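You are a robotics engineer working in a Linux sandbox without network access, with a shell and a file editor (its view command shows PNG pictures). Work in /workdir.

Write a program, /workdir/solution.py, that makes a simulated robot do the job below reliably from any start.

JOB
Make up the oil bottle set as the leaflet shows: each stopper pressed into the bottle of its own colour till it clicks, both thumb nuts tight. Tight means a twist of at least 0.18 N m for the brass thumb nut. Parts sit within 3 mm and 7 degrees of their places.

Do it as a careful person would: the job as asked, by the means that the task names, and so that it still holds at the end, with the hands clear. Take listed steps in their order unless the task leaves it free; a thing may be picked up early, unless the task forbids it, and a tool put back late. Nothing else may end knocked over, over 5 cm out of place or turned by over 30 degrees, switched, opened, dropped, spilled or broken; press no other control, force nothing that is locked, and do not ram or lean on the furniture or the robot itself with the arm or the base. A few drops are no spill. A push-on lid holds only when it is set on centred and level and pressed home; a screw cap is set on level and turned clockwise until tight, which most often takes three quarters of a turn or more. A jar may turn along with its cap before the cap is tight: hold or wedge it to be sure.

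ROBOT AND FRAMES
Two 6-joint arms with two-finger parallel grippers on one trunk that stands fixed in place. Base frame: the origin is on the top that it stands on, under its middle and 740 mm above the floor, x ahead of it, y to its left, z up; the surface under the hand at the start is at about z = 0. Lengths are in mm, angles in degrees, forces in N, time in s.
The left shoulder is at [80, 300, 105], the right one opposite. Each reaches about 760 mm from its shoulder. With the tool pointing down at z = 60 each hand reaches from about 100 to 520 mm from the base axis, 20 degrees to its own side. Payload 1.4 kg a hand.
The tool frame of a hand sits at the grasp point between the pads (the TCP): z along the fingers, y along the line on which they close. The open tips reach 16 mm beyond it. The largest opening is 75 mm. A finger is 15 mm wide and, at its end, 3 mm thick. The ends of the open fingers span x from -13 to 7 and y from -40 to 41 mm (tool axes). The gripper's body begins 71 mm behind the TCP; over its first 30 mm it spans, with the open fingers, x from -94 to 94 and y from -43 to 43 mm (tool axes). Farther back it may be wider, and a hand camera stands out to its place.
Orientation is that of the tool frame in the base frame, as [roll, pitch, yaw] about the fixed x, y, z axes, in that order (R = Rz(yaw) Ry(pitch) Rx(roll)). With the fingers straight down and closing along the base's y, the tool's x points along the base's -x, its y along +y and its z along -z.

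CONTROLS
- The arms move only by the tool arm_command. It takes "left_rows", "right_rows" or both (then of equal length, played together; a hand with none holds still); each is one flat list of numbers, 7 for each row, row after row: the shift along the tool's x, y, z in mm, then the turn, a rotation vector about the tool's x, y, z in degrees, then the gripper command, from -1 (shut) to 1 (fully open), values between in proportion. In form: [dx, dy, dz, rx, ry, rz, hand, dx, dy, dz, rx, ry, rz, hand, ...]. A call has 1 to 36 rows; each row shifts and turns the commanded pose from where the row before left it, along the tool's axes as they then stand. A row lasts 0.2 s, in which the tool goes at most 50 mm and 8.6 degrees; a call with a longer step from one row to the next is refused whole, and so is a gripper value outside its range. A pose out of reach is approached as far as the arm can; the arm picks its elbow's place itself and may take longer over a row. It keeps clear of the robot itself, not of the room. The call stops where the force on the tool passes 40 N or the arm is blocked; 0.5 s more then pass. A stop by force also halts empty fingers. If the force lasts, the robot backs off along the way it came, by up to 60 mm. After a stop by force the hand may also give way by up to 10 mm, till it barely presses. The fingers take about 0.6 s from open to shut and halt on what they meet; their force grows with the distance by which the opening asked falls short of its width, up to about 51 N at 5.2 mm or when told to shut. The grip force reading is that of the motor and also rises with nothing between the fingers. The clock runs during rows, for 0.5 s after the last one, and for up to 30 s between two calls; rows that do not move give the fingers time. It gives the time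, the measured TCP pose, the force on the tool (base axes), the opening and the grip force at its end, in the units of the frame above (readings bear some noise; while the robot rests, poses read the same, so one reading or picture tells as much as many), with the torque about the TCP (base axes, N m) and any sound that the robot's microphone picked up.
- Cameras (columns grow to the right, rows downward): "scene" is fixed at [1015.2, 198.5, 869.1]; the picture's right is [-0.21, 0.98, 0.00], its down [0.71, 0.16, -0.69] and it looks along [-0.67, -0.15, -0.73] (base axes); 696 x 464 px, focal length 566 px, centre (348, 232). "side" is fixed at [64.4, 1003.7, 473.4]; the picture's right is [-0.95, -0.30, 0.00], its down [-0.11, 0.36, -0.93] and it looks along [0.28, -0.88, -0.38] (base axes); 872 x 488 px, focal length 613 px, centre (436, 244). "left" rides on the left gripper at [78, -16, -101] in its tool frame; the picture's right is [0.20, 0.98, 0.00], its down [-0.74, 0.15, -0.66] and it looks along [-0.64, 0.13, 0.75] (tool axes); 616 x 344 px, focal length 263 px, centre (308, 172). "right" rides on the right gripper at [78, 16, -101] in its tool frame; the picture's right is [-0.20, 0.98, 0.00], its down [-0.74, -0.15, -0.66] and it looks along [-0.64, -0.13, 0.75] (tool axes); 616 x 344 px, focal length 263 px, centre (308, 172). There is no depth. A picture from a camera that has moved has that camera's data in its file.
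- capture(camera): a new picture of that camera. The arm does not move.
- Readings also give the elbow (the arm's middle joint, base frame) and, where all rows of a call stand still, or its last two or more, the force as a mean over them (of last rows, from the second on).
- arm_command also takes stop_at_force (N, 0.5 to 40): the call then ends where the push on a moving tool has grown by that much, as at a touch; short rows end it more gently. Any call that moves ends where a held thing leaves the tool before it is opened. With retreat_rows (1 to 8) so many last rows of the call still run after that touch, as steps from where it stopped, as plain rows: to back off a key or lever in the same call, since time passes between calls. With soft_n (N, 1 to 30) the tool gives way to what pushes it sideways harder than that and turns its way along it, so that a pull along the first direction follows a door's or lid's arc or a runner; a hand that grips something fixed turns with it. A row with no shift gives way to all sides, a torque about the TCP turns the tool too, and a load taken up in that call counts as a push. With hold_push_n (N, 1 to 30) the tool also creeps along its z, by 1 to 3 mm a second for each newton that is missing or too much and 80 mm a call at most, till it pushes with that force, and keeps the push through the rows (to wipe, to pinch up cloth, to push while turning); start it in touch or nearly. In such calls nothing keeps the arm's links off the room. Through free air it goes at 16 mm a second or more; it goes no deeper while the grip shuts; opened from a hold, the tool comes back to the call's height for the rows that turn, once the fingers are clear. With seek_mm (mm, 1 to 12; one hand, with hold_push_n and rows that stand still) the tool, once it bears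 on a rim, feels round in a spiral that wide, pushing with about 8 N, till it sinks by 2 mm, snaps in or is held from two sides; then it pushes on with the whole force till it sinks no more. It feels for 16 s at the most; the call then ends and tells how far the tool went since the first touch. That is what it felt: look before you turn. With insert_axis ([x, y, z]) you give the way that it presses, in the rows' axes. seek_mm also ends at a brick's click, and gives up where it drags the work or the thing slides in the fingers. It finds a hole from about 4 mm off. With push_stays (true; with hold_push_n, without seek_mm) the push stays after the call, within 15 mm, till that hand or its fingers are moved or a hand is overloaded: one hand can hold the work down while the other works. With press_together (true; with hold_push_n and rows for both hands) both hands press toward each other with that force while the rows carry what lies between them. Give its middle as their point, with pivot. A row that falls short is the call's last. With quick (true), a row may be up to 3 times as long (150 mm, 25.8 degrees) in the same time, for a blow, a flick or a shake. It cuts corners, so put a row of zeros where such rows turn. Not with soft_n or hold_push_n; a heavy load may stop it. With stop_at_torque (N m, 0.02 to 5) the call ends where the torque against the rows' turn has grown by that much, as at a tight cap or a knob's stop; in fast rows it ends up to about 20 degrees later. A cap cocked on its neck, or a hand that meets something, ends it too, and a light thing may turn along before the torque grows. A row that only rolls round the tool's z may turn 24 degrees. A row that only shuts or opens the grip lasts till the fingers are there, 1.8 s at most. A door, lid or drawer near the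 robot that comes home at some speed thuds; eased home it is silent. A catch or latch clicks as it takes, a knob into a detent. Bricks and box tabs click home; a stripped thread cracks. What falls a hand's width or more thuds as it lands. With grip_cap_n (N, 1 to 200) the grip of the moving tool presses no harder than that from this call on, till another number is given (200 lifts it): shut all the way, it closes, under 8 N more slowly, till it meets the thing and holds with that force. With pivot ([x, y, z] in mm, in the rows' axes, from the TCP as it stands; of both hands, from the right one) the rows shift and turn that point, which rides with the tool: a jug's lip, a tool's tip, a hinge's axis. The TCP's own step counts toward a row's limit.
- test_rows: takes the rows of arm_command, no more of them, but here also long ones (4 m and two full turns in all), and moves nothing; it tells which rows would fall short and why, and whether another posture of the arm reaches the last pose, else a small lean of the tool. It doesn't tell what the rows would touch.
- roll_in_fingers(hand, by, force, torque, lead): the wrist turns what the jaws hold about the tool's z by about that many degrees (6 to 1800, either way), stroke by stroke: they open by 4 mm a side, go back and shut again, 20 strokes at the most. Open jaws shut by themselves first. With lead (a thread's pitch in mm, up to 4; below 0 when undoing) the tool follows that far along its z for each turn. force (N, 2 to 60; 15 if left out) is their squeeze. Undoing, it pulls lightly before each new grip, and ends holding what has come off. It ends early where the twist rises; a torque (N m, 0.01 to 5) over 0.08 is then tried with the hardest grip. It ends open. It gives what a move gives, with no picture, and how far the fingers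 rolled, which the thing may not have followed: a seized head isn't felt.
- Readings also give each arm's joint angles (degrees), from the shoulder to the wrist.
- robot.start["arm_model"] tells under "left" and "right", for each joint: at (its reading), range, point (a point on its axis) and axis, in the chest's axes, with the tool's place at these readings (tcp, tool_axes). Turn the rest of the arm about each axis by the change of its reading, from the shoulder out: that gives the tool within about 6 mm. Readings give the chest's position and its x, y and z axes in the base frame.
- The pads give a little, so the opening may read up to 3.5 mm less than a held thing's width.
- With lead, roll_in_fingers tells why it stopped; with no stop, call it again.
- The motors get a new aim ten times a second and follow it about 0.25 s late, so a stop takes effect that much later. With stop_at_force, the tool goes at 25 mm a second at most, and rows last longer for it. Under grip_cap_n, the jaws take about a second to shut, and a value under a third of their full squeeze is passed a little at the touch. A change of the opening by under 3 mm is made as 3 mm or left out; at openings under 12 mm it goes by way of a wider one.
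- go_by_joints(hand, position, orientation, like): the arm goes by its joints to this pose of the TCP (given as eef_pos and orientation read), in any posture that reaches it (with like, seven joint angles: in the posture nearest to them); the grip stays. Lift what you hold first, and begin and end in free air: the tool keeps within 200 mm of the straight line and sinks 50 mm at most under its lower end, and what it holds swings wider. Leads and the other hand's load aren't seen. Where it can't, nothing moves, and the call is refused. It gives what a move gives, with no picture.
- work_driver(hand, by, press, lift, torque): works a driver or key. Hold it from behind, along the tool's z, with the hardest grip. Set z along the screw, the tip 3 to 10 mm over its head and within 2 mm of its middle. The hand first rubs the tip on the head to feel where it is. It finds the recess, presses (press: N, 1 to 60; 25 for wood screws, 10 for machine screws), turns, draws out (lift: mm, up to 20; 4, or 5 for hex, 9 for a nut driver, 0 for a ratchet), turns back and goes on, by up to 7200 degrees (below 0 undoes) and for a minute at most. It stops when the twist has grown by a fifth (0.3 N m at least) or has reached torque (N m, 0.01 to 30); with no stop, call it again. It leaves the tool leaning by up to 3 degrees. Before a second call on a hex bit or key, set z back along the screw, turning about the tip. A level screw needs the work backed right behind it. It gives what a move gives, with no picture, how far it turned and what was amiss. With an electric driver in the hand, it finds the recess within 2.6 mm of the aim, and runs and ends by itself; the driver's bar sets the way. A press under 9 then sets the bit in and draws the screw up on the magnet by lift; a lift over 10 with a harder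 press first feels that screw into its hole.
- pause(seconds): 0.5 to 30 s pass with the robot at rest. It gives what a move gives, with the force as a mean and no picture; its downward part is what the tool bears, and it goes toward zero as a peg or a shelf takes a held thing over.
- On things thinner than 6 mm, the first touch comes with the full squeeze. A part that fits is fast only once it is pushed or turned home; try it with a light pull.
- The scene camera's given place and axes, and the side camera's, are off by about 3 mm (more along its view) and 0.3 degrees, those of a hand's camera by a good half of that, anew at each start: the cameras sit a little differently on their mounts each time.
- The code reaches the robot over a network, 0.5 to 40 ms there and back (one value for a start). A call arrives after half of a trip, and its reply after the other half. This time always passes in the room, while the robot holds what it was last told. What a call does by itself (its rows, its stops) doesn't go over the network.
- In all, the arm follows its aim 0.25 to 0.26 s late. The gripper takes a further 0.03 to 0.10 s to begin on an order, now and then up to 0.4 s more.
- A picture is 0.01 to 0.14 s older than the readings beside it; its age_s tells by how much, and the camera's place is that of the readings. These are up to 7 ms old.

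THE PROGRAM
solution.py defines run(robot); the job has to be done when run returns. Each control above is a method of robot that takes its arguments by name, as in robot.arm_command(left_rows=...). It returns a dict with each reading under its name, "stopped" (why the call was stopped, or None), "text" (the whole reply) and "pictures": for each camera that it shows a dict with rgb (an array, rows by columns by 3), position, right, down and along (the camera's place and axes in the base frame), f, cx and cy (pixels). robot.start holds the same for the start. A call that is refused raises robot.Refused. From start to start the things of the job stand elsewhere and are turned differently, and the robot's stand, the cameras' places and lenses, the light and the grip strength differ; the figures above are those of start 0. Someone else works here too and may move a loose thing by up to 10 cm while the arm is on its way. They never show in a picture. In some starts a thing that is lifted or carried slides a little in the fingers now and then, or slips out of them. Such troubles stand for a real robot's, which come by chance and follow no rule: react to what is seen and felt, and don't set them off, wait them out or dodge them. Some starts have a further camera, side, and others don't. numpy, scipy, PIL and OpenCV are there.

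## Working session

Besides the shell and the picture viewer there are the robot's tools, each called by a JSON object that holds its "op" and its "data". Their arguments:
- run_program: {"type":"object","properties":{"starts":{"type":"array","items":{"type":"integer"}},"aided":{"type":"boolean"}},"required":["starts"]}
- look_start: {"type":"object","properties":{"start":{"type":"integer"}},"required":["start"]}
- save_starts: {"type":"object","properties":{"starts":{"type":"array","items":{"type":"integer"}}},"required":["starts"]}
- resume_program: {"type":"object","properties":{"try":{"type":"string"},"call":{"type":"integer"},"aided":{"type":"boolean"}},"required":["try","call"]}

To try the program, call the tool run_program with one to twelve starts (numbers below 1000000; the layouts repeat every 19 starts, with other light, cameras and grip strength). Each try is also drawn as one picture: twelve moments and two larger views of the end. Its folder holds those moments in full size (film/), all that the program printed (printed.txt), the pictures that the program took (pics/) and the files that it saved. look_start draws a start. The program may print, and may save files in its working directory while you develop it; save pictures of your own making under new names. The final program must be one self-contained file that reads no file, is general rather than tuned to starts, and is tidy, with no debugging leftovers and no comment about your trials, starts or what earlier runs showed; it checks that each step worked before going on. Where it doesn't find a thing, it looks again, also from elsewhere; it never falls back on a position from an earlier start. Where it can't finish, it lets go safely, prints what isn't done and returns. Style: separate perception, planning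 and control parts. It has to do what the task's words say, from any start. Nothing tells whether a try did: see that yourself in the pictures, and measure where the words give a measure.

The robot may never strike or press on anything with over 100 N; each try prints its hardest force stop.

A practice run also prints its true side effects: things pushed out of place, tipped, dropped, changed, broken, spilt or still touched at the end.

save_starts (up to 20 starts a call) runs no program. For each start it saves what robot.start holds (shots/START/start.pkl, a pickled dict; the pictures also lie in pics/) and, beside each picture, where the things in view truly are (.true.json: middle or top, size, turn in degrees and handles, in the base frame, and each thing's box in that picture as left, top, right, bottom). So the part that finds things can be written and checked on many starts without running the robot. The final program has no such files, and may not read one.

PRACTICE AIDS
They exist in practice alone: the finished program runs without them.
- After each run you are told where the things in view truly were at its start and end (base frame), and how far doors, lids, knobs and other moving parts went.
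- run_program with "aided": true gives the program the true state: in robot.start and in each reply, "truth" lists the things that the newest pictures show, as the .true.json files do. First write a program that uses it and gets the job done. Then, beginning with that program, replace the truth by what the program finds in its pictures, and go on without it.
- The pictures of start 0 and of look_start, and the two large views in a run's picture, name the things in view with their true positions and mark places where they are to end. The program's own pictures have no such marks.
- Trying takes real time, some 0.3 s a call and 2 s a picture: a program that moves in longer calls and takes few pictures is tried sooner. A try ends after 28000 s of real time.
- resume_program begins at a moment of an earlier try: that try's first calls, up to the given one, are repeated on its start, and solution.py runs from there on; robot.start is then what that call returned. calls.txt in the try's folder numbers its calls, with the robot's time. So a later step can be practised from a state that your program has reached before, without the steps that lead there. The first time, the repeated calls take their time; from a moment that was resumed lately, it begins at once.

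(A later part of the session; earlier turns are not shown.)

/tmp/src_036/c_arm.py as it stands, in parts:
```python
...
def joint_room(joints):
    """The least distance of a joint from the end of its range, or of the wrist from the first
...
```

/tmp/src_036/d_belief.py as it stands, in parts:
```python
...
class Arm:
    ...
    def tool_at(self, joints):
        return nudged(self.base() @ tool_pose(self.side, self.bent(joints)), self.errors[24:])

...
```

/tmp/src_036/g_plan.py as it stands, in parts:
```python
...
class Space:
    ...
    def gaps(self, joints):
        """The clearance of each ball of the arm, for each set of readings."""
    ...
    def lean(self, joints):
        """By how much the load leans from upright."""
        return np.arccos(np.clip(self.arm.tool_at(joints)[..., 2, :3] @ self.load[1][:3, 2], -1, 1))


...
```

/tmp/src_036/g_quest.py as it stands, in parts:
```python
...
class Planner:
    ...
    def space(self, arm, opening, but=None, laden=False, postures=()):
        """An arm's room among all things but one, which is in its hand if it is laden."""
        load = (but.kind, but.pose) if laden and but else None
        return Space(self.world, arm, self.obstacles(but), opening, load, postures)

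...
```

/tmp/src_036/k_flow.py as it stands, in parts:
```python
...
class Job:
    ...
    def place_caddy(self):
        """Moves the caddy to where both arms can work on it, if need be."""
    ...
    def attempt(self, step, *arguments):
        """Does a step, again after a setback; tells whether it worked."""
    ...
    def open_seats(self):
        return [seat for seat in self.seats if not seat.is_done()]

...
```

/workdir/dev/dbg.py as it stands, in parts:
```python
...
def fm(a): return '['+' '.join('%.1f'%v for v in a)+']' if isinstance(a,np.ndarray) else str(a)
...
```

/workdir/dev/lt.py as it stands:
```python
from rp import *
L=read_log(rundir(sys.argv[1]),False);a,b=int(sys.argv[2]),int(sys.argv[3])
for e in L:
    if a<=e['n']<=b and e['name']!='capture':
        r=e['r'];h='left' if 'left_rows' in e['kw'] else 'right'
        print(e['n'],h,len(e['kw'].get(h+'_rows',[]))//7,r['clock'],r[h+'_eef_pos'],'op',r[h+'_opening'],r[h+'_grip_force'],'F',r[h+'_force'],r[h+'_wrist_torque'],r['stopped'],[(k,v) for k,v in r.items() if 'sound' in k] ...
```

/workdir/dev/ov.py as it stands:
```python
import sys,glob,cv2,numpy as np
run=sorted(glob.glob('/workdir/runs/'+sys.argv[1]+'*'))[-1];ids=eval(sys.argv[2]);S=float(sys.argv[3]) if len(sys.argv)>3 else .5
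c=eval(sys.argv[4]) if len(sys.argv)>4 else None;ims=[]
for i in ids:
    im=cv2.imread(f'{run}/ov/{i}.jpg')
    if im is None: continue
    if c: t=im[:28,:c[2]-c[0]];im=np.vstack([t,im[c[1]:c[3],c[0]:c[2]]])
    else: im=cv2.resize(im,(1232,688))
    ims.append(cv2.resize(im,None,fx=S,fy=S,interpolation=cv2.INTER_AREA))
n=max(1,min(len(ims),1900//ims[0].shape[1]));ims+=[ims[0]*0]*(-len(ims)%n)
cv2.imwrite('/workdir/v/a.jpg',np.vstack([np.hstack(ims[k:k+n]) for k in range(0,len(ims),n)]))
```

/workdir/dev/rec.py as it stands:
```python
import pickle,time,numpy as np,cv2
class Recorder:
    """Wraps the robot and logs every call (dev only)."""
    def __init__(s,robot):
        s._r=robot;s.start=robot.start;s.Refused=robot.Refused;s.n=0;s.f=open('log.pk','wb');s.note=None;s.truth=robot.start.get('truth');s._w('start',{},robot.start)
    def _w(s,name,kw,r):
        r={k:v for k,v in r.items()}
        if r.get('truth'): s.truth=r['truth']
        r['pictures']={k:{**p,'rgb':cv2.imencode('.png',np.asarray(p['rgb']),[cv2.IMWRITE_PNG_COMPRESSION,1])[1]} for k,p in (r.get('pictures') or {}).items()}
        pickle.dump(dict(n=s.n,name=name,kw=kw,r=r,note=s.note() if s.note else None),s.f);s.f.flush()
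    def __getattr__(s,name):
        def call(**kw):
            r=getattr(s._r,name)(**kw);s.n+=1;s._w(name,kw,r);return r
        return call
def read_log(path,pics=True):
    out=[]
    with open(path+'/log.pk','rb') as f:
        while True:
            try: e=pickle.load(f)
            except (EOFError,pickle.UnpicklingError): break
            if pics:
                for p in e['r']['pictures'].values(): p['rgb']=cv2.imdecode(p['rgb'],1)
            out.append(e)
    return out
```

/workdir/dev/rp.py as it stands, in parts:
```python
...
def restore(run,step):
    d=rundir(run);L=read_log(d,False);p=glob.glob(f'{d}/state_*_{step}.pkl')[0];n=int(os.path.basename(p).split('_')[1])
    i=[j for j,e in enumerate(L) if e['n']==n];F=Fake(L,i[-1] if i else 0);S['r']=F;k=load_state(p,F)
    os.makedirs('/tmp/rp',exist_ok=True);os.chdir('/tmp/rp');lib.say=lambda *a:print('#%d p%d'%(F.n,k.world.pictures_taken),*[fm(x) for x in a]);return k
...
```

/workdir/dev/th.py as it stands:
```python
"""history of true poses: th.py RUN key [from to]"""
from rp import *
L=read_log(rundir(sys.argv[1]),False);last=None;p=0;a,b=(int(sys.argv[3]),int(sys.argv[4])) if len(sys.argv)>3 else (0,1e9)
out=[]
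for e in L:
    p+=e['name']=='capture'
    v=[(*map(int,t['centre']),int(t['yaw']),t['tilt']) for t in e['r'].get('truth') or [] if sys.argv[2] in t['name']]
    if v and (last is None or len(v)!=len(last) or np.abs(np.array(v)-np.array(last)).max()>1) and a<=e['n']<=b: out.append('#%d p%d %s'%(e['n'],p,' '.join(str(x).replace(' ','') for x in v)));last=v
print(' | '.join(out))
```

View /workdir/runs/036_start29/film.png

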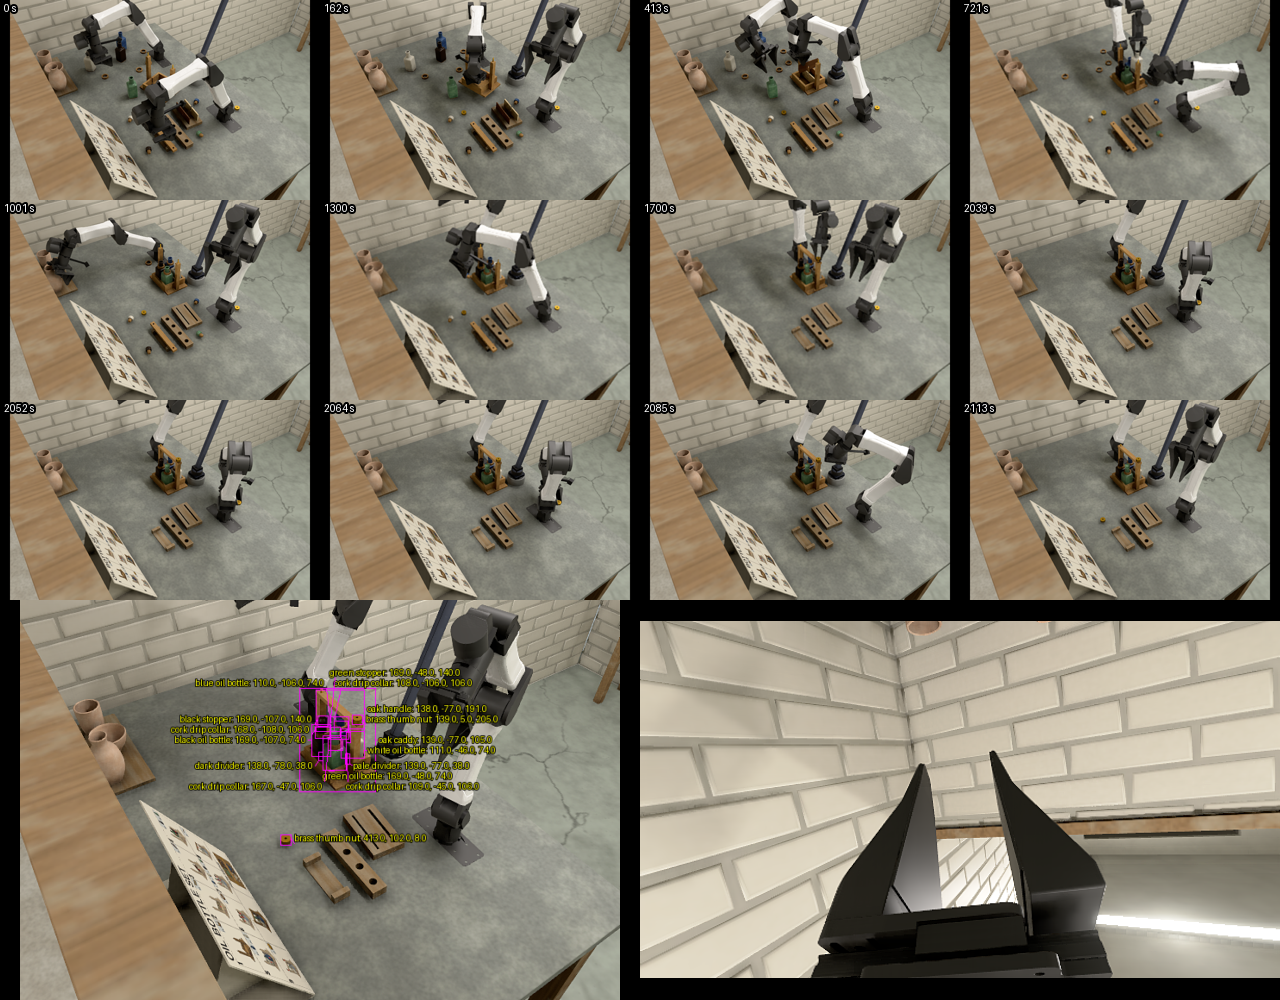

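```bash
cd /workdir && cat > dev/q4.py <<'E'
from rp import *
k=restore(sys.argv[1],sys.argv[2])
_fw=lib.find_way
class Stop(BaseException): pass
def fw(space,a,b):
    r=_fw(space,a,b)
    if r is None:
        print('NOWAY',fm(a/RAD),fm(b/RAD),'room',joint_room(np.array([a,b]))/RAD)
        g=space.gaps(np.array([a,b]))
        for x in g: o=np.argsort(x)[:4];print([(int(i)-LINK_COUNT,round(float(x[i]),1)) for i in o],len(x)-LINK_COUNT)
        S['space']=space;S['ab']=a,b
        for q in np.linspace(a,b,12):
            x=space.gaps(q[None])[0];o=np.argsort(x)[:3];print(fm(q/RAD),fm(space.arm.tool_at(q)[:3,3]),[(int(i)-LINK_COUNT,round(float(x[i]),1)) for i in o], round(float(space.lean(q)/RAD)) if space.most_lean else '')
        raise Stop
    return r
lib.find_way=fw
try:
    if sys.argv[2]=='s': k.place_caddy()
    for _ in range(3):
        if not k.attempt(k.complete,k.open_seats()[0]): break
except Stop: pass
E
(python dev/q4.py 036_start29 s 2>&1 | tail -20) & (python dev/q4.py 036_start29 16 2>&1 | tail -24); wait; grep -n "#9[789][0-9] " runs/036_start29/say.txt | head -20 | cut -c1-200
```

```text
#979 p414
#980 p415 == nut left 8.3 to caddy [82.0 0.0 203.0] hold [23.5 23.5 -87.8 -0.0 -3.1 18.4]
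#981 p415
#982 p415
#984 p416
#986 p417
#988 p418
#988 p418 gripped nut opening 24.5
#989 p418
NOWAY [-128.0 -12.5 52.3 -17.9 -22.7 37.0] [-62.6 26.9 -40.3 -8.5 -36.0 113.7] room [15.87  4.32]
[(38, 21.7), (117, 23.2), (107, 30.8), (37, 33.6)] 118
[(18, 70.9), (-18, 89.1), (-10, 96.7), (112, 101.3)] 118
[-128.0 -12.5 52.3 -17.9 -22.7 37.0] [-38.9 291.6 56.8] [(38, 21.7), (117, 23.2), (107, 30.8)] 
[-122.1 -8.9 43.9 -17.0 -23.9 44.0] [-67.7 249.1 72.3] [(-2, 28.0), (-4, 31.9), (-3, 33.5)] 
[-116.1 -5.3 35.5 -16.2 -25.1 50.9] [-87.6 201.5 89.0] [(-2, -2.7), (-4, -0.3), (-3, -0.2)] 
[-110.2 -1.8 27.1 -15.3 -26.3 57.9] [-98.0 150.5 106.8] [(-3, -31.6), (-4, -30.2), (-2, -29.8)] 
[-104.2 1.8 18.6 -14.4 -27.5 64.9] [-98.3 97.9 125.8] [(-5, -57.2), (-3, -54.8), (-1, -46.6)] 
[-98.3 5.4 10.2 -13.6 -28.7 71.9] [-88.4 45.6 145.6] [(-5, -73.3), (-1, -71.6), (2, -63.3)] 
[-92.3 9.0 1.8 -12.7 -30.0 78.8] [-68.5 -4.5 166.3] [(0, -50.1), (31, -47.8), (-6, -43.4)] 
[-86.4 12.6 -6.6 -11.9 -31.2 85.8] [-39.3 -50.4 187.6] [(38, -43.3), (37, -34.1), (107, -30.4)] 
[-80.4 16.2 -15.0 -11.0 -32.4 92.8] [-1.6 -90.7 209.3] [(38, -2.3), (107, 3.6), (37, 9.0)] 
[-74.5 19.8 -23.4 -10.2 -33.6 99.7] [43.3 -123.8 231.1] [(112, 24.0), (106, 31.8), (111, 32.9)] 
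[-68.5 23.4 -31.8 -9.3 -34.8 106.7] [93.9 -148.5 252.8] [(113, 40.4), (59, 41.7), (69, 41.9)] 
[-62.6 26.9 -40.3 -8.5 -36.0 113.7] [148.6 -164.1 274.2] [(18, 70.9), (-18, 89.1), (-10, 96.7)] 
#21 p9
#23 p10
#24 p10
#24 p10 gripped caddy opening 10.8
#25 p10
NOWAY [55.5 16.6 4.2 -24.5 -1.2 49.8] [62.3 -3.6 28.2 -27.6 -0.3 -103.8] room [22.52 14.16]
[(175, 32.1), (-1, 35.8), (254, 36.5), (113, 36.6)] 311
[(-3, 25.8), (-2, 29.7), (18, 31.3), (175, 32.3)] 311
[55.5 16.6 4.2 -24.5 -1.2 49.8] [281.0 -58.6 84.7] [(175, 32.1), (-1, 35.8), (254, 36.5)] 2
[56.1 14.7 6.4 -24.8 -1.1 35.8] [262.9 -65.3 85.4] [(-1, 35.8), (113, 37.9), (120, 38.0)] 1
[56.7 12.9 8.6 -25.1 -1.0 21.9] [244.6 -69.9 85.8] [(-3, 33.1), (-1, 35.8), (113, 39.1)] 1
[57.3 11.1 10.8 -25.4 -0.9 7.9] [226.9 -72.2 86.0] [(-3, 21.6), (-2, 24.7), (-1, 35.8)] 1
[58.0 9.2 12.9 -25.6 -0.9 -6.1] [210.1 -72.6 86.0] [(-2, 8.7), (-3, 10.2), (169, 15.2)] 1
[58.6 7.4 15.1 -25.9 -0.8 -20.0] [194.9 -71.3 85.8] [(-2, -6.3), (169, -2.3), (-3, -0.3)] 1
[59.2 5.6 17.3 -26.2 -0.7 -34.0] [181.5 -68.6 85.4] [(-2, -19.2), (-3, -8.0), (169, -0.8)] 1
[59.8 3.7 19.5 -26.5 -0.6 -48.0] [170.4 -64.9 84.7] [(-2, -25.5), (-3, -10.2), (-4, 13.4)] 1
[60.4 1.9 21.6 -26.7 -0.6 -61.9] [161.8 -60.9 83.8] [(-2, -16.1), (-3, -5.7), (-4, 16.2)] 0
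[61.0 0.1 23.8 -27.0 -0.5 -75.9] [155.6 -56.9 82.7] [(-2, -1.9), (-3, 3.2), (18, 13.8)] 0
[61.7 -1.8 26.0 -27.3 -0.4 -89.9] [152.0 -53.6 81.3] [(-2, 13.5), (-3, 14.2), (18, 17.7)] 0
[62.3 -3.6 28.2 -27.6 -0.3 -103.8] [150.6 -51.5 79.6] [(-3, 25.8), (-2, 29.7), (18, 31.3)] 0
230:2137 #970 p414    twist 23 T 0.16 [0.9 -0.2 1.1] 23.3
231:2139 #971 p414    twist 24 T 0.26 [1.2 1.2 1.5] 23.2
232:2143 #972 p414    twist 25 T 0.36 [1.1 2.6 2.8] 23.1
233:2146 #973 p414    twist 26 T 0.39 [1.9 0.9 1.0] 23.2
234:2162 #980 p415 == nut left 8.3 to caddy [82.0 0.0 203.0] hold [23.5 23.5 -87.8 -0.0 -3.1 18.4]
235:2169 #988 p418 gripped nut opening 24.5
236:2177 #990 p419 SETBACK no free way for the left arm
237:2190 #994 p423 SETBACK no free way for the left arm
238:2204 #998 p427 SETBACK no free way for the left arm
```

```bash
cd /workdir && grep -n "#5[3-6][0-9] " runs/036_start31/say.txt | cut -c1-330; python dev/lt.py 036_start31 534 553 | cut -c1-200; python dev/th.py 036_start31 "black stopper"
```

```text
117:801 #532 p251    miss [0.0 -0.1 -0.2 0.6 -0.9 2.5] F [0.6 1.8 0.4]
118:801 #532 p251   down -3.5
119:808 #537 p253 == black stopper left 17.3 to black bottle [0.0 0.0 128.0] hold [-18.8 -70.3 -25.9 -5.2 3.0 8.9]
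120:817 #544 p255 left hand out of reach, approached as far as the arm can: row 1 (row 1: the arm would meet the robot's body; short by 4.0 mm and 0.0 degrees)
121:823 #552 p258 SETBACK the left hand doesn't get to the black stopper
122:838 #565 p264 SETBACK no way found to take the next part to its place
534 right 4 978.9 [253.0, 18.3, 123.4] op 48.3 0.1 F [-0.9, 0.3, -0.1] [-0.03, 0.01, -0.01] None [] 
535 right 11 981.6 [253.2, 17.5, 166.5] op 48.3 0.1 F [-0.9, -0.7, -0.6] [-0.03, -0.01, 0.01] None [] 
538 left 4 986.7 [123.8, 151.1, 175.4] op 33.0 0.0 F [0.0, 0.2, 0.8] [-0.02, -0.01, 0.0] None [] 
539 right 27 992.7 [253.6, -370.4, 411.5] op 48.3 0.0 F [-0.1, -0.7, 0.9] [0.02, 0.02, 0.0] None [] 
540 left 21 997.4 [140.8, 318.4, 65.3] op 33.0 0.0 F [-0.1, -0.7, -0.8] [-0.05, 0.01, -0.04] None [] 
542 left 14 1000.8 [139.2, 319.1, 40.8] op 33.0 0.1 F [-0.4, -1.0, -0.3] [0.0, -0.03, 0.03] None [] 
544 left 11 1001.6 [134.5, 317.5, 40.9] op 33.0 0.0 F [1.8, 1.2, -0.9] [0.01, -0.05, -0.07] None [] 
545 right 0 1002.4 [253.6, -370.4, 411.4] op 48.3 0.1 F [1.1, -0.2, 1.2] [-0.03, -0.01, 0.01] None [] 
547 left 11 1005.2 [133.0, 318.8, 42.0] op 33.0 0.0 F [0.6, 0.0, 0.0] [-0.01, 0.0, 0.0] None [] 
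549 left 11 1008.0 [133.3, 318.6, 42.3] op 33.0 0.0 F [-0.9, -0.2, 0.7] [0.0, -0.04, 0.01] None [] 
550 left 10 1010.5 [133.3, 317.8, 22.1] op 32.8 0.1 F [0.3, -1.8, 5.4] [-0.06, -0.07, 0.0] None [] 
552 left 8 1012.7 [133.3, 317.7, 22.0] op 32.8 0.2 F [2.1, -3.6, 6.0] [-0.01, -0.13, -0.06] None [] 
553 left 4 1014.0 [134.5, 319.7, 22.8] op 33.0 0.0 F [0.0, -0.2, 0.6] [0.02, -0.04, -0.02] None [] 
#0 p0 (140,327,14,-159,93) | #542 p254 (131,325,14,-162,93) | #550 p257 (129,324,13,-163,93)
```

View /workdir/runs/036_start31/film.png

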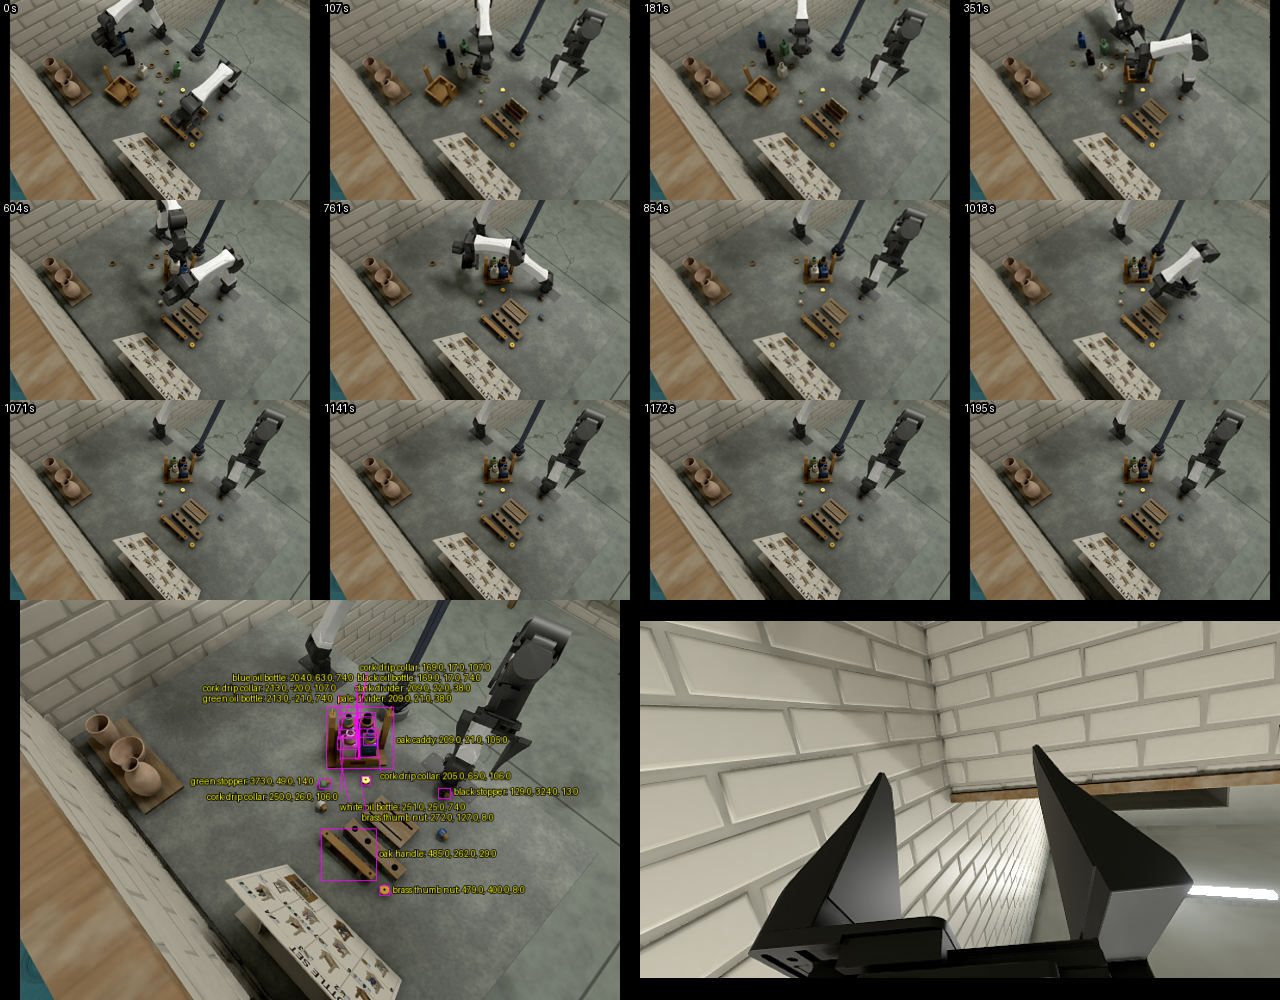

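```bash
cd /workdir && python dev/ov.py 036_start31 "[253,254,255,256,257,258]" .5; python dev/mv.py 036 2>&1 | tail -12 | cut -c1-300
```

```text
036_start28 1377
036_start29 1037 #360 new collar [ 362. -343.    6.]
036_start30 1250
036_start31 642
```

View /workdir/v/a.jpg

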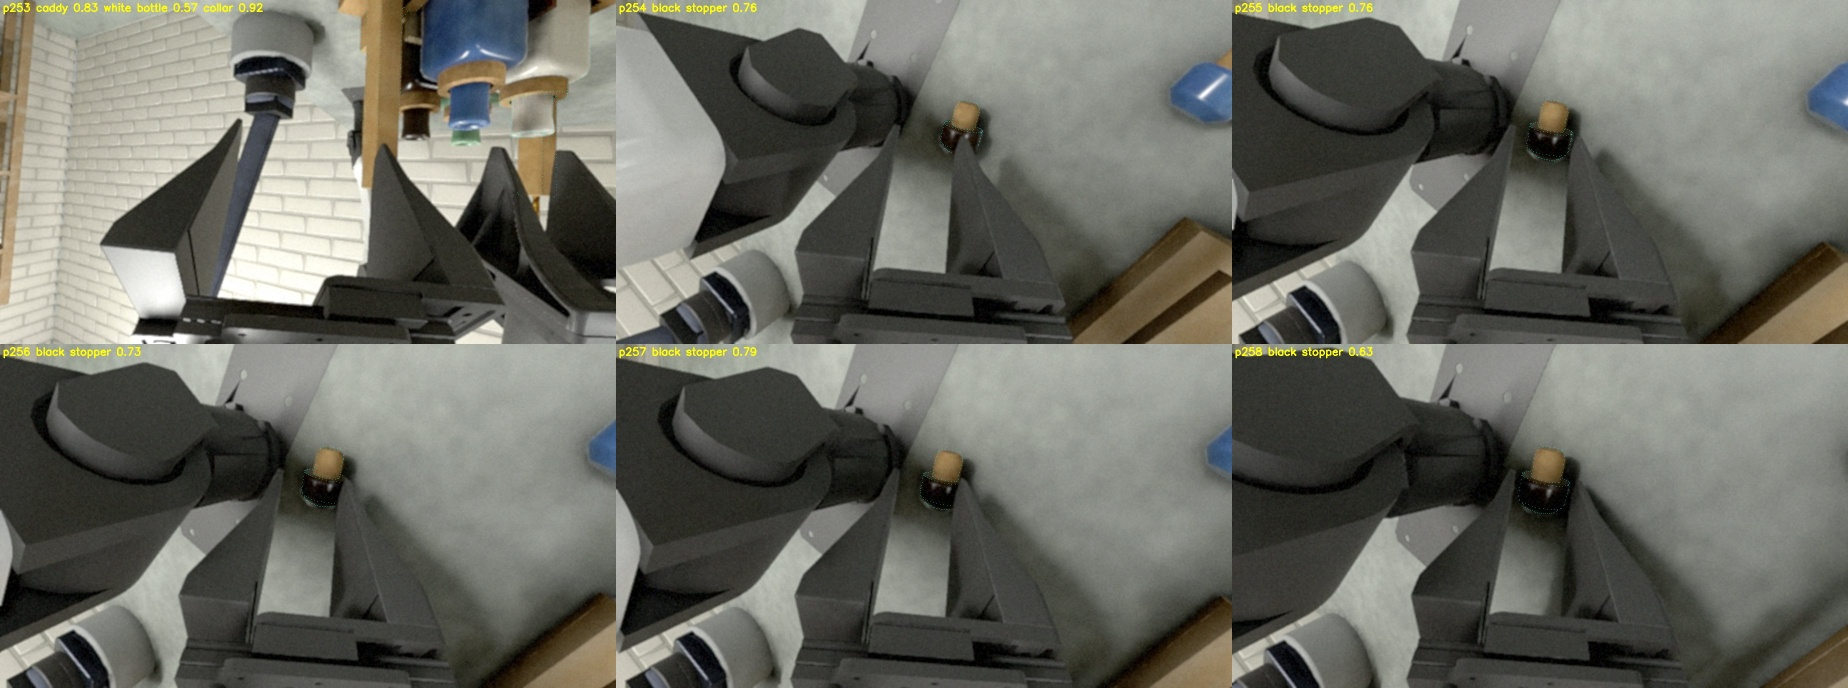

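```bash
cd /workdir && grep -n "#4[0-5][0-9] " runs/036_start31/say.txt | cut -c1-170 | grep -v miss; python dev/th.py 036_start31 collar 380 460 | tr '|' '\n' | tail -4; python dev/ov.py 036_start31 "[198,199,200,207,208,209]" .5
```

```text
96:641 #411 p192   gate 36.5 0 height 27.5
98:644 #414 p194   down -2.0
99:656 #422 p197 == collar left 5.3 to blue bottle [0.0 0.0 91.5] hold [-2.0 4.7 45.0 -0.2 -0.2 15.6]
100:659 #427 p200 SETBACK the collar isn't where it was
101:676 #437 p206 == collar left 8.2 to blue bottle [0.0 0.0 91.5] hold [-3.9 -14.7 -29.8 -2.6 1.5 15.0]
102:685 #444 p209 SETBACK the collar isn't where it was
 #409 p190 (213,-20,134,-74,0) (470,-336,6,-69,0) (291,-143,6,97,0) (169,17,107,145,0) 
 #412 p192 (213,-20,111,-74,0) (470,-336,6,-69,0) (291,-143,6,97,0) (169,17,107,145,0) 
 #416 p194 (213,-20,107,-74,0) (470,-336,6,-69,0) (291,-143,6,97,0) (169,17,107,145,0) 
 #424 p197 (213,-20,107,-74,0) (470,-336,6,-69,0) (240,-149,6,98,0) (169,17,107,145,0)
```

View /workdir/v/a.jpg

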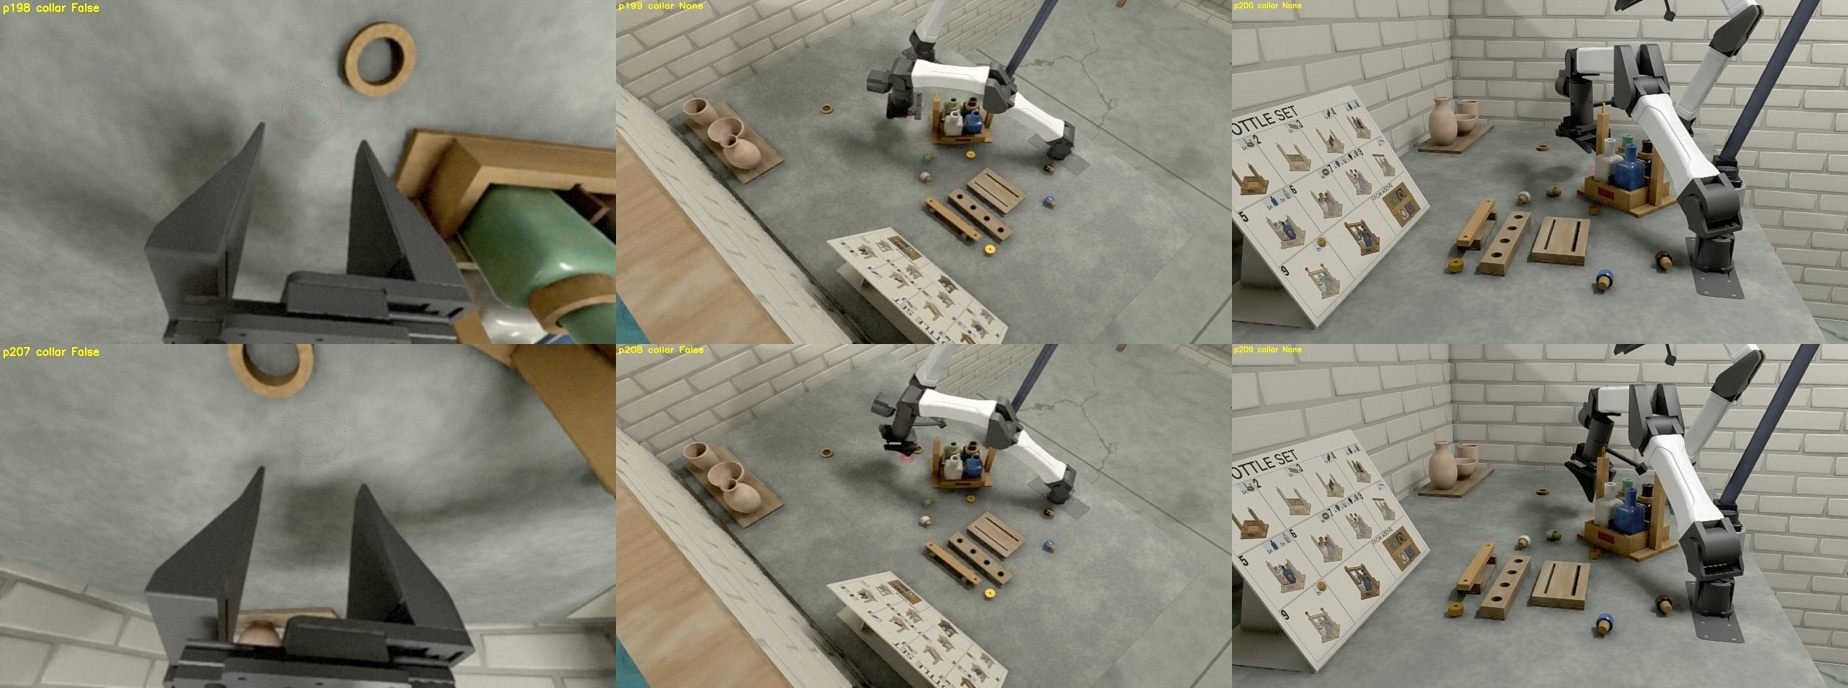

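```bash
cd /workdir && awk '{n=substr($2,2)+0} n>=520 && n<=625' runs/036_start28/say.txt | cut -c1-150 | awk 'NR<40'; python dev/th.py 036_start28 "black stopper" 500 640; python dev/th.py 036_start28 "black oil" 500 640
```

```text
807 #526 p254 SETBACK the black stopper isn't where it was
824 #539 p261 == black stopper left 7.5 to black bottle [0.0 0.0 128.0] hold [-55.6 0.0 171.2 -2.7 0.0 13.4]
831 #549 p265 gripped black stopper opening 25.4
847 #562 p273    miss [0.2 -0.7 -0.0 1.0 -0.2 40.9] F [-0.1 0.0 0.3]
851 #566 p275    miss [-0.5 -0.1 0.2 -1.0 0.3 19.4] F [-0.1 -1.0 0.8]
855 #567 p275   gate 16 0 height 15.5
859 #571 p277    miss [-0.2 -0.0 -0.0 -0.5 -1.0 19.0] F [-0.4 -0.2 -0.4]
863 #572 p277   gate 16 1 height 15.1
867 #576 p279    miss [-0.0 -0.0 0.0 -1.3 -1.1 19.4] F [-0.8 -0.2 -0.6]
870 #577 p279   gate 16 2 height 15.8
874 #581 p281    miss [-0.2 0.0 -0.0 -0.5 0.0 20.3] F [0.0 -0.1 -0.5]
878 #582 p281   gate 16 3 height 15.4
882 #586 p283    miss [0.0 -0.2 0.1 -1.3 0.3 19.5] F [1.3 -0.5 -0.1]
886 #587 p283   gate 16 4 height 12.2
890 #591 p285    miss [-0.3 0.2 -0.1 0.1 -0.8 19.6] F [-0.5 0.3 -0.5]
894 #592 p285   gate 16 5 height 15.8
898 #596 p287    miss [0.2 -0.0 -0.1 -0.4 -1.9 20.4] F [-0.9 -0.1 -0.2]
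901 #599 p289    miss [0.1 24.8 0.1 -2.7 0.1 19.4] F [1.1 0.6 -0.9]
901 #599 p289 SETBACK the black stopper has turned in the fingers
923 #613 p298    miss [0.4 0.3 0.4 -2.3 -0.1 40.9] F [0.0 -0.3 0.3]
928 #617 p300    miss [0.1 -1.1 0.0 1.3 -0.9 21.6] F [0.0 0.3 1.6]
931 #620 p302    miss [-0.1 0.1 0.1 0.6 -0.6 18.7] F [0.2 -0.7 -0.7]
935 #623 p304    miss [0.2 -0.1 -0.0 1.2 -0.1 9.1] F [-0.9 0.2 1.1]
935 #623 p304   gate 16 0 height 9.1
#500 p240 (452,462,14,-41,93) | #525 p253 (368,549,14,-152,93) | #550 p265 (369,548,55,-153,93) | #552 p266 (300,14,197,74,24) | #553 p266 (302,13,191,74,24) | #557 p269 (310,13,179,74,25) | #563 p273 (311,15,157,75,26) | #567 p275 (311,10,154,75,25) | #568 p275 (310,14,158,75,26) | #572 p277 (311,12,154,75,25) | #573 p277 (309,14,159,75,26) | #574 p277 (311,15,157,75,26) | #577 p279 (312,11,155,75,25) | #578 p279 (311,12,160,75,26) | #579 p279 (309,16,158,75,27) | #582 p281 (310,12,154,75,25) | #583 p281 (309,15,160,75,26) | #584 p281 (311,12,158,75,26) | #587 p283 (309,8,151,75,25) | #588 p283 (309,10,158,75,26) | #589 p283 (312,16,158,75,27) | #592 p285 (312,14,155,75,25) | #593 p285 (311,16,160,75,26) | #594 p285 (306,14,158,75,27) | #597 p287 (308,14,158,75,27) | #600 p289 (307,14,223,75,27) | #606 p293 (345,48,167,77,4) | #608 p294 (312,15,179,74,3) | #614 p298 (310,12,159,74,3) | #618 p300 (310,12,157,73,3) | #621 p302 (310,12,147,73,3) | #624 p304 (310,11,142,74,3) | #627 p306 (309,12,140,74,1)
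#500 p240 (310,12,74,-10,0)
```

```bash
cd /workdir && python dev/ov.py 036_start28 "[252,261,262,263,264,265,272,273,274,275,288,289]" .62 "(380,60,880,460)"
```

```text
(no output)
```

View /workdir/v/a.jpg

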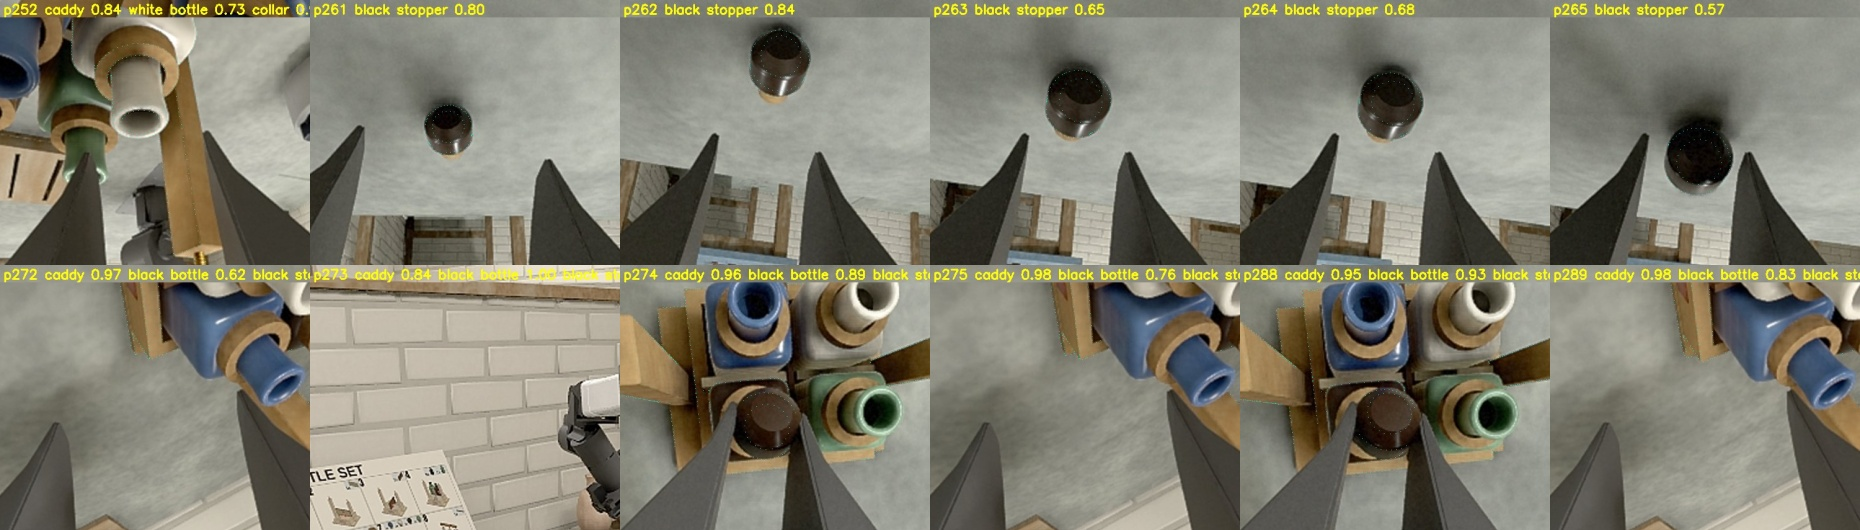

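```bash
cd /workdir && cat src/e_vision.py | sed -n 95,331p
```

```text
            xx, yy, xy = (cv2.transform(a * b, np.ones((1, 3))) for a, b in ((gx, gx), (gy, gy), (gx, gy)))
            norm = xx + yy + (1.5 + 0.03 * smooth[..., 0]) ** 2
            self.maps["flow"] = np.dstack([(xx - yy) / norm, 2 * xy / norm])
        return self.maps["flow"]

    def blurred(self, name, blur):
        if (name, blur) not in self.maps:
            image = self.flow() if name == "flow" else self.paint(name)
            self.maps[name, blur] = cv2.GaussianBlur(image, (0, 0), blur) if blur > 1 else image
        return self.maps[name, blur]


def sample(image, pixels):
    """The image's values at an array of rows of pixels."""
    return cv2.remap(image, pixels.astype(np.float32), None, cv2.INTER_LINEAR,
                     borderMode=cv2.BORDER_REPLICATE)


def unhidden(points, things):
    """Which points, in a camera's axes, lie behind none of these things (kind, pose)."""
    free, sight = np.ones(len(points), bool), unit(points)
    for kind, pose in things:
        middle = carry(pose, kind.middle)
        along = sight @ middle
        near = free & (middle @ middle - along ** 2 < kind.size ** 2 / 4)
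        near &= along - kind.size / 2 < dot(sight, points)
        if near.any():
            back = inverse(pose)
            own = carry(back, points[near])
            free[near] = ~np.any([solid.hides(own, back[:3, 3], 0.7) for solid in kind.shape.solids], 0)
    return free


def thinned(items, count):
    return items[np.linspace(0, len(items) - 1, min(count, len(items))).astype(int)]


class Contour:
    """The points on a shape's edges that a picture should show, at a pose in the camera's axes."""

    def __init__(self, picture, shape, pose, others=(), most=400):
        self.picture, self.pose = picture, pose
        eye = inverse(pose)[:3, 3]
        points, across, paints, outer = shape.outline(eye)

        def exposed(keep):
            near = points[keep] + unit(eye - points[keep]) * 1.5
            return keep[~np.any([solid.hides(near, eye, -0.5) for solid in shape.solids], 0)]

        def in_view(keep):
            keep = keep[picture.shows(carry(pose, points[keep]))]
            return keep[unhidden(carry(pose, points[keep]), others)]

        whole = exposed(thinned(np.arange(len(points)), 2 * most))
        keep = in_view(whole)
        self.share = len(keep) / max(len(whole), 1)
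        if 5 < len(keep) < most / 4 and len(points) > 2 * most > 500:
            keep = exposed(in_view(np.arange(len(points))))
        keep = thinned(keep, most)
        self.points, self.across = points[keep], across[keep]
        self.paints, self.outer = paints[keep], outer[keep]

    def __len__(self):
        return np.count_nonzero(self.paints != FAINT)

    def length(self):
        """Its length in the picture, in stretches of three pixels."""
        return len(np.unique((self.drawn(self.pose)[0] / 3).astype(int), axis=0))

    def suits(self, pose):
        """Whether another pose is so like its own that the same edges show."""
        return (np.abs(self.drawn(pose)[0] - self.drawn(self.pose)[0]).max() < 4
                and np.abs(step_between(self.pose, pose)[:3]).max() < 6 * RAD)

    def absorb(self, other, pose):
        """Adds the points of another contour, which has this pose in the first one's axes."""
        self.points = np.vstack([self.points, carry(pose, other.points)])
        self.across = np.vstack([self.across, other.across @ pose[:3, :3].T])
        self.paints, self.outer = np.r_[self.paints, other.paints], np.r_[self.outer, other.outer]

    def drawn(self, pose, pick=slice(None)):
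        """The pixels of the points and the edges' normals there, at one pose or at many."""
        across = self.across[pick] @ np.swapaxes(pose[..., :2, :3], -1, -2)
        return self.picture.project(carry(pose, self.points[pick])), unit(across)

    def slopes(self, pose):
        """How far each pixel moves, in its two axes, for a step of the pose."""
        seen = carry(pose, self.points)
        lens = np.zeros((len(seen), 2, 3))
        lens[:, 0, 0] = lens[:, 1, 1] = 1
        lens[:, :, 2] = -seen[:, :2] / seen[:, 2:]
        lens = lens * (self.picture.focal / seen[:, 2, None, None]) @ pose[:3, :3]
        return np.concatenate([np.cross(self.points[:, None], lens), lens], 2)

    def scores(self, poses, blur, most=90):
        """How well the edges and paints agree with the picture at each pose."""
        pick = thinned(np.flatnonzero(self.paints != FAINT), most)
        pixels, normals = self.drawn(poses, pick)
        flow = sample(self.picture.blurred("flow", blur), pixels)
        nx, ny = normals[..., 0], normals[..., 1]
        score = (flow[..., 0] * (nx * nx - ny * ny) + flow[..., 1] * 2 * nx * ny) * blur ** 0.6
        for paint in set(self.paints[pick]) - {CREASE}:
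            image, mine = self.picture.blurred(PAINTS[paint], blur), self.paints[pick] == paint
            aside = normals[:, mine] * (0.8 + blur * 0.7)
            score[:, mine] += 0.7 * (sample(image, pixels[:, mine] - aside) - 0.6
                                     * self.outer[pick][mine] * sample(image, pixels[:, mine] + aside))
        return score.mean(1)

    def offsets(self, pose, reach):
        """How far along its normal each point's nearest edge lies, and how clear that is."""
        pixels, normals = self.drawn(pose)
        steps = np.arange(-reach - 1.5, reach + 1.51, 0.5)
        line = pixels[:, None] + normals[:, None] * steps[:, None]
        along = normals[:, None, ::-1] * (1, -1)
        values = sum(sample(self.picture.channels, line + along * k) for k in (-1, 0, 1)) / 3
        rise = np.linalg.norm(values[:, 4:] + values[:, 3:-1] - values[:, 1:-3] - values[:, :-4],
                              axis=2) / 2
        clear = (rise / (0.04 * values[:, 2:-2, 0] + 2.5))[:, 1:-1]
        steps = steps[3:-3]
        clear = (clear > 0.8) * clear ** 2 / (clear ** 2 + 4)
        clear *= (rise[:, 1:-1] >= rise[:, :-2]) & (rise[:, 1:-1] > rise[:, 2:])
        best = (clear * np.exp(-(steps / reach) ** 2 * 1.4)).argmax(1)
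        rows = np.arange(len(best))
        before, peak, after = (rise[rows, best + k] for k in range(3))
        fine = 0.25 * (before - after) / np.minimum(before - 2 * peak + after, -1e-6)
        return steps[best] + np.clip(fine, -0.5, 0.5), clear[rows, best]


def root_of(covariance):
    values, vectors = np.linalg.eigh(covariance)
    return vectors * np.sqrt(np.maximum(values, 0))


def search(contour, pose, covariance, effort=1200):
    """The best-scoring pose within the uncertainty about a pose, coarse to fine; and its score."""
    root = root_of(covariance)
    moves = contour.slopes(pose) @ root
    sizes, ways = np.linalg.eigh(np.einsum("nai,naj->ij", moves, moves) / len(moves))
    sizes, root = np.sqrt(np.maximum(sizes, 1e-9)), root @ ways
    blur = 1
    while blur < 16 and np.prod(np.maximum(1, 2.2 * sizes / blur)) > effort:
        blur *= 2
    random = np.random.default_rng(0)
    count = int(np.clip(3 * np.prod(np.maximum(1, 2.2 * sizes / blur)), 40, effort))
    tries = random.normal(size=(count, 6)) * 1.35 * (sizes > 0.3 * blur)
    tries[0] = 0
    for blur in [b for b in (16, 8, 4, 2, 1) if b <= blur] + [1]:
        steps = tries @ root.T
        poses = pose @ frame(rot(steps[:, :3]), steps[:, 3:])
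        scores = contour.scores(poses, blur)
        best = np.argsort(0.006 * dot(tries, tries) - scores)[:8]
        found = poses[best[0]], scores[best[0]]
        jitter = random.normal(size=(effort // 50, 8, 6)) * np.minimum(0.7, 0.6 * blur / sizes)
        jitter[0] = 0
        tries = (tries[best] + jitter).reshape(-1, 6)
    return found


class Fit:
    """A contour's pose, drawn onto the picture's edges from a start, under a prior.

    Blur and shading make a silhouette look a little too wide or too narrow, which is not to be
    taken for nearness; so its swelling, in pixels, is fitted along."""

    def __init__(self, contour, start, prior, covariance, reaches=(3, 2.5, 2)):
        self.contour, self.pose, self.length = contour, start, contour.length()
        scale = contour.picture.focal / np.linalg.norm(carry(start, contour.points.mean(0)))
        swelling = 0.2 ** 2 + (0.05 * scale) ** 2
        doubt = block_diag(covariance, swelling)
        for reach in reaches:
            offsets, clear = contour.offsets(self.pose, reach)
            pixels, normals = contour.drawn(self.pose)
            slopes = np.c_[np.einsum("na,nai->ni", normals, contour.slopes(self.pose)), contour.outer]
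            trust = np.sqrt(20 * self.length) / len(pixels) / (0.25 * reach) ** 2
            away, step = np.r_[step_between(self.pose, prior), 0], np.zeros(7)
            for _ in range(4):
                weights = trust * clear / (1 + ((offsets - slopes @ step) / (0.25 * reach)) ** 2)
                information, pull = (slopes.T * weights) @ slopes, (slopes.T * weights) @ offsets
                step = away + doubt @ np.linalg.solve(np.eye(7) + information @ doubt,
                                                      pull - information @ away)
            self.pose = nudged(self.pose, step[:6])
        share = information[:6, 6] / (information[6, 6] + 1 / swelling)
        self.information = information[:6, :6] - np.outer(share, information[6, :6])
        self.pull = pull[:6] - share * pull[6] - self.information @ step[:6]
        matches = (np.abs(offsets - slopes @ step) < 0.9) * np.minimum(2.5 * clear, 1)
        self.matched = matches[contour.paints != FAINT].mean()
        away = step_between(self.pose, prior)
        self.surprise = away @ np.linalg.solve(covariance + spread(0.1, 0.2), away)

    def merit(self):
        return self.matched - 0.006 * self.surprise

    def painted(self):
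        """How much of what lies just inside the contour has the right paint."""
        contour = self.contour
        pixels, normals = contour.drawn(self.pose)
        inside = [sample(contour.picture.paint(PAINTS[paint]),
                         (pixels - 1.5 * normals)[None, contour.paints == paint])[0]
                  for paint in set(contour.paints) - {CREASE, FAINT}]
        return min([part.mean() for part in inside if len(part) > 0.2 * len(contour)], default=0)

    def measurement(self):
        """The pose, information and pull for the filter, less what the shapes may be off."""
        soften = np.linalg.inv(np.eye(6) + self.information @ spread(0.1, 0.15))
        return self.pose, soften @ self.information, soften @ self.pull


class Camera(Node):
    """A camera that is fixed in the room or rides on an arm."""

    def __init__(self, belief, data, arm=None):
        axes = np.array([data["right"], data["down"], data["along"]]).T
        pose = frame(Rotation.from_matrix(axes).as_matrix(), data["position"])
        if arm:
            super().__init__(belief, arm, inverse(arm.reading) @ pose, spread(0.2, 1.8))
        else:
            super().__init__(belief, None, pose, spread(0.35, (3, 3, 6)))
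        self.data, self.tones = data, []

    def blockers(self, opening):
        back = inverse(self.pose)
        return [Solid(carry(back, solid.points)) for solid in gripper_solids(opening)]

    def lens(self, opening=None):
        return Lens(self.data, self.blockers(opening) if self.parent else [])

    def develop(self, data):
        return Picture(data, self, self.blockers(self.parent.opening) if self.parent else [])

    def table_tone(self, tones):
        """The table's tone in a picture, from pixels that look at it or at things on it."""
        usual = np.median(self.tones, 0) if self.tones else np.zeros(3)
        grey = tones[np.abs(tones[:, 1:] - usual[1:]).max(1) < (0.08 if self.tones else 0.22)]
        if len(grey) > 150:
            self.tones.append(np.r_[np.percentile(grey[:, 0], 60), np.median(grey[:, 1:], 0)])
            return np.float32(self.tones[-1])
        return np.float32(usual if self.tones else (4.8, 0, 0))
```

```bash
cd /workdir && python dev/ov.py 036_start28 "[275,289]" .77
```

```text
(no output)
```

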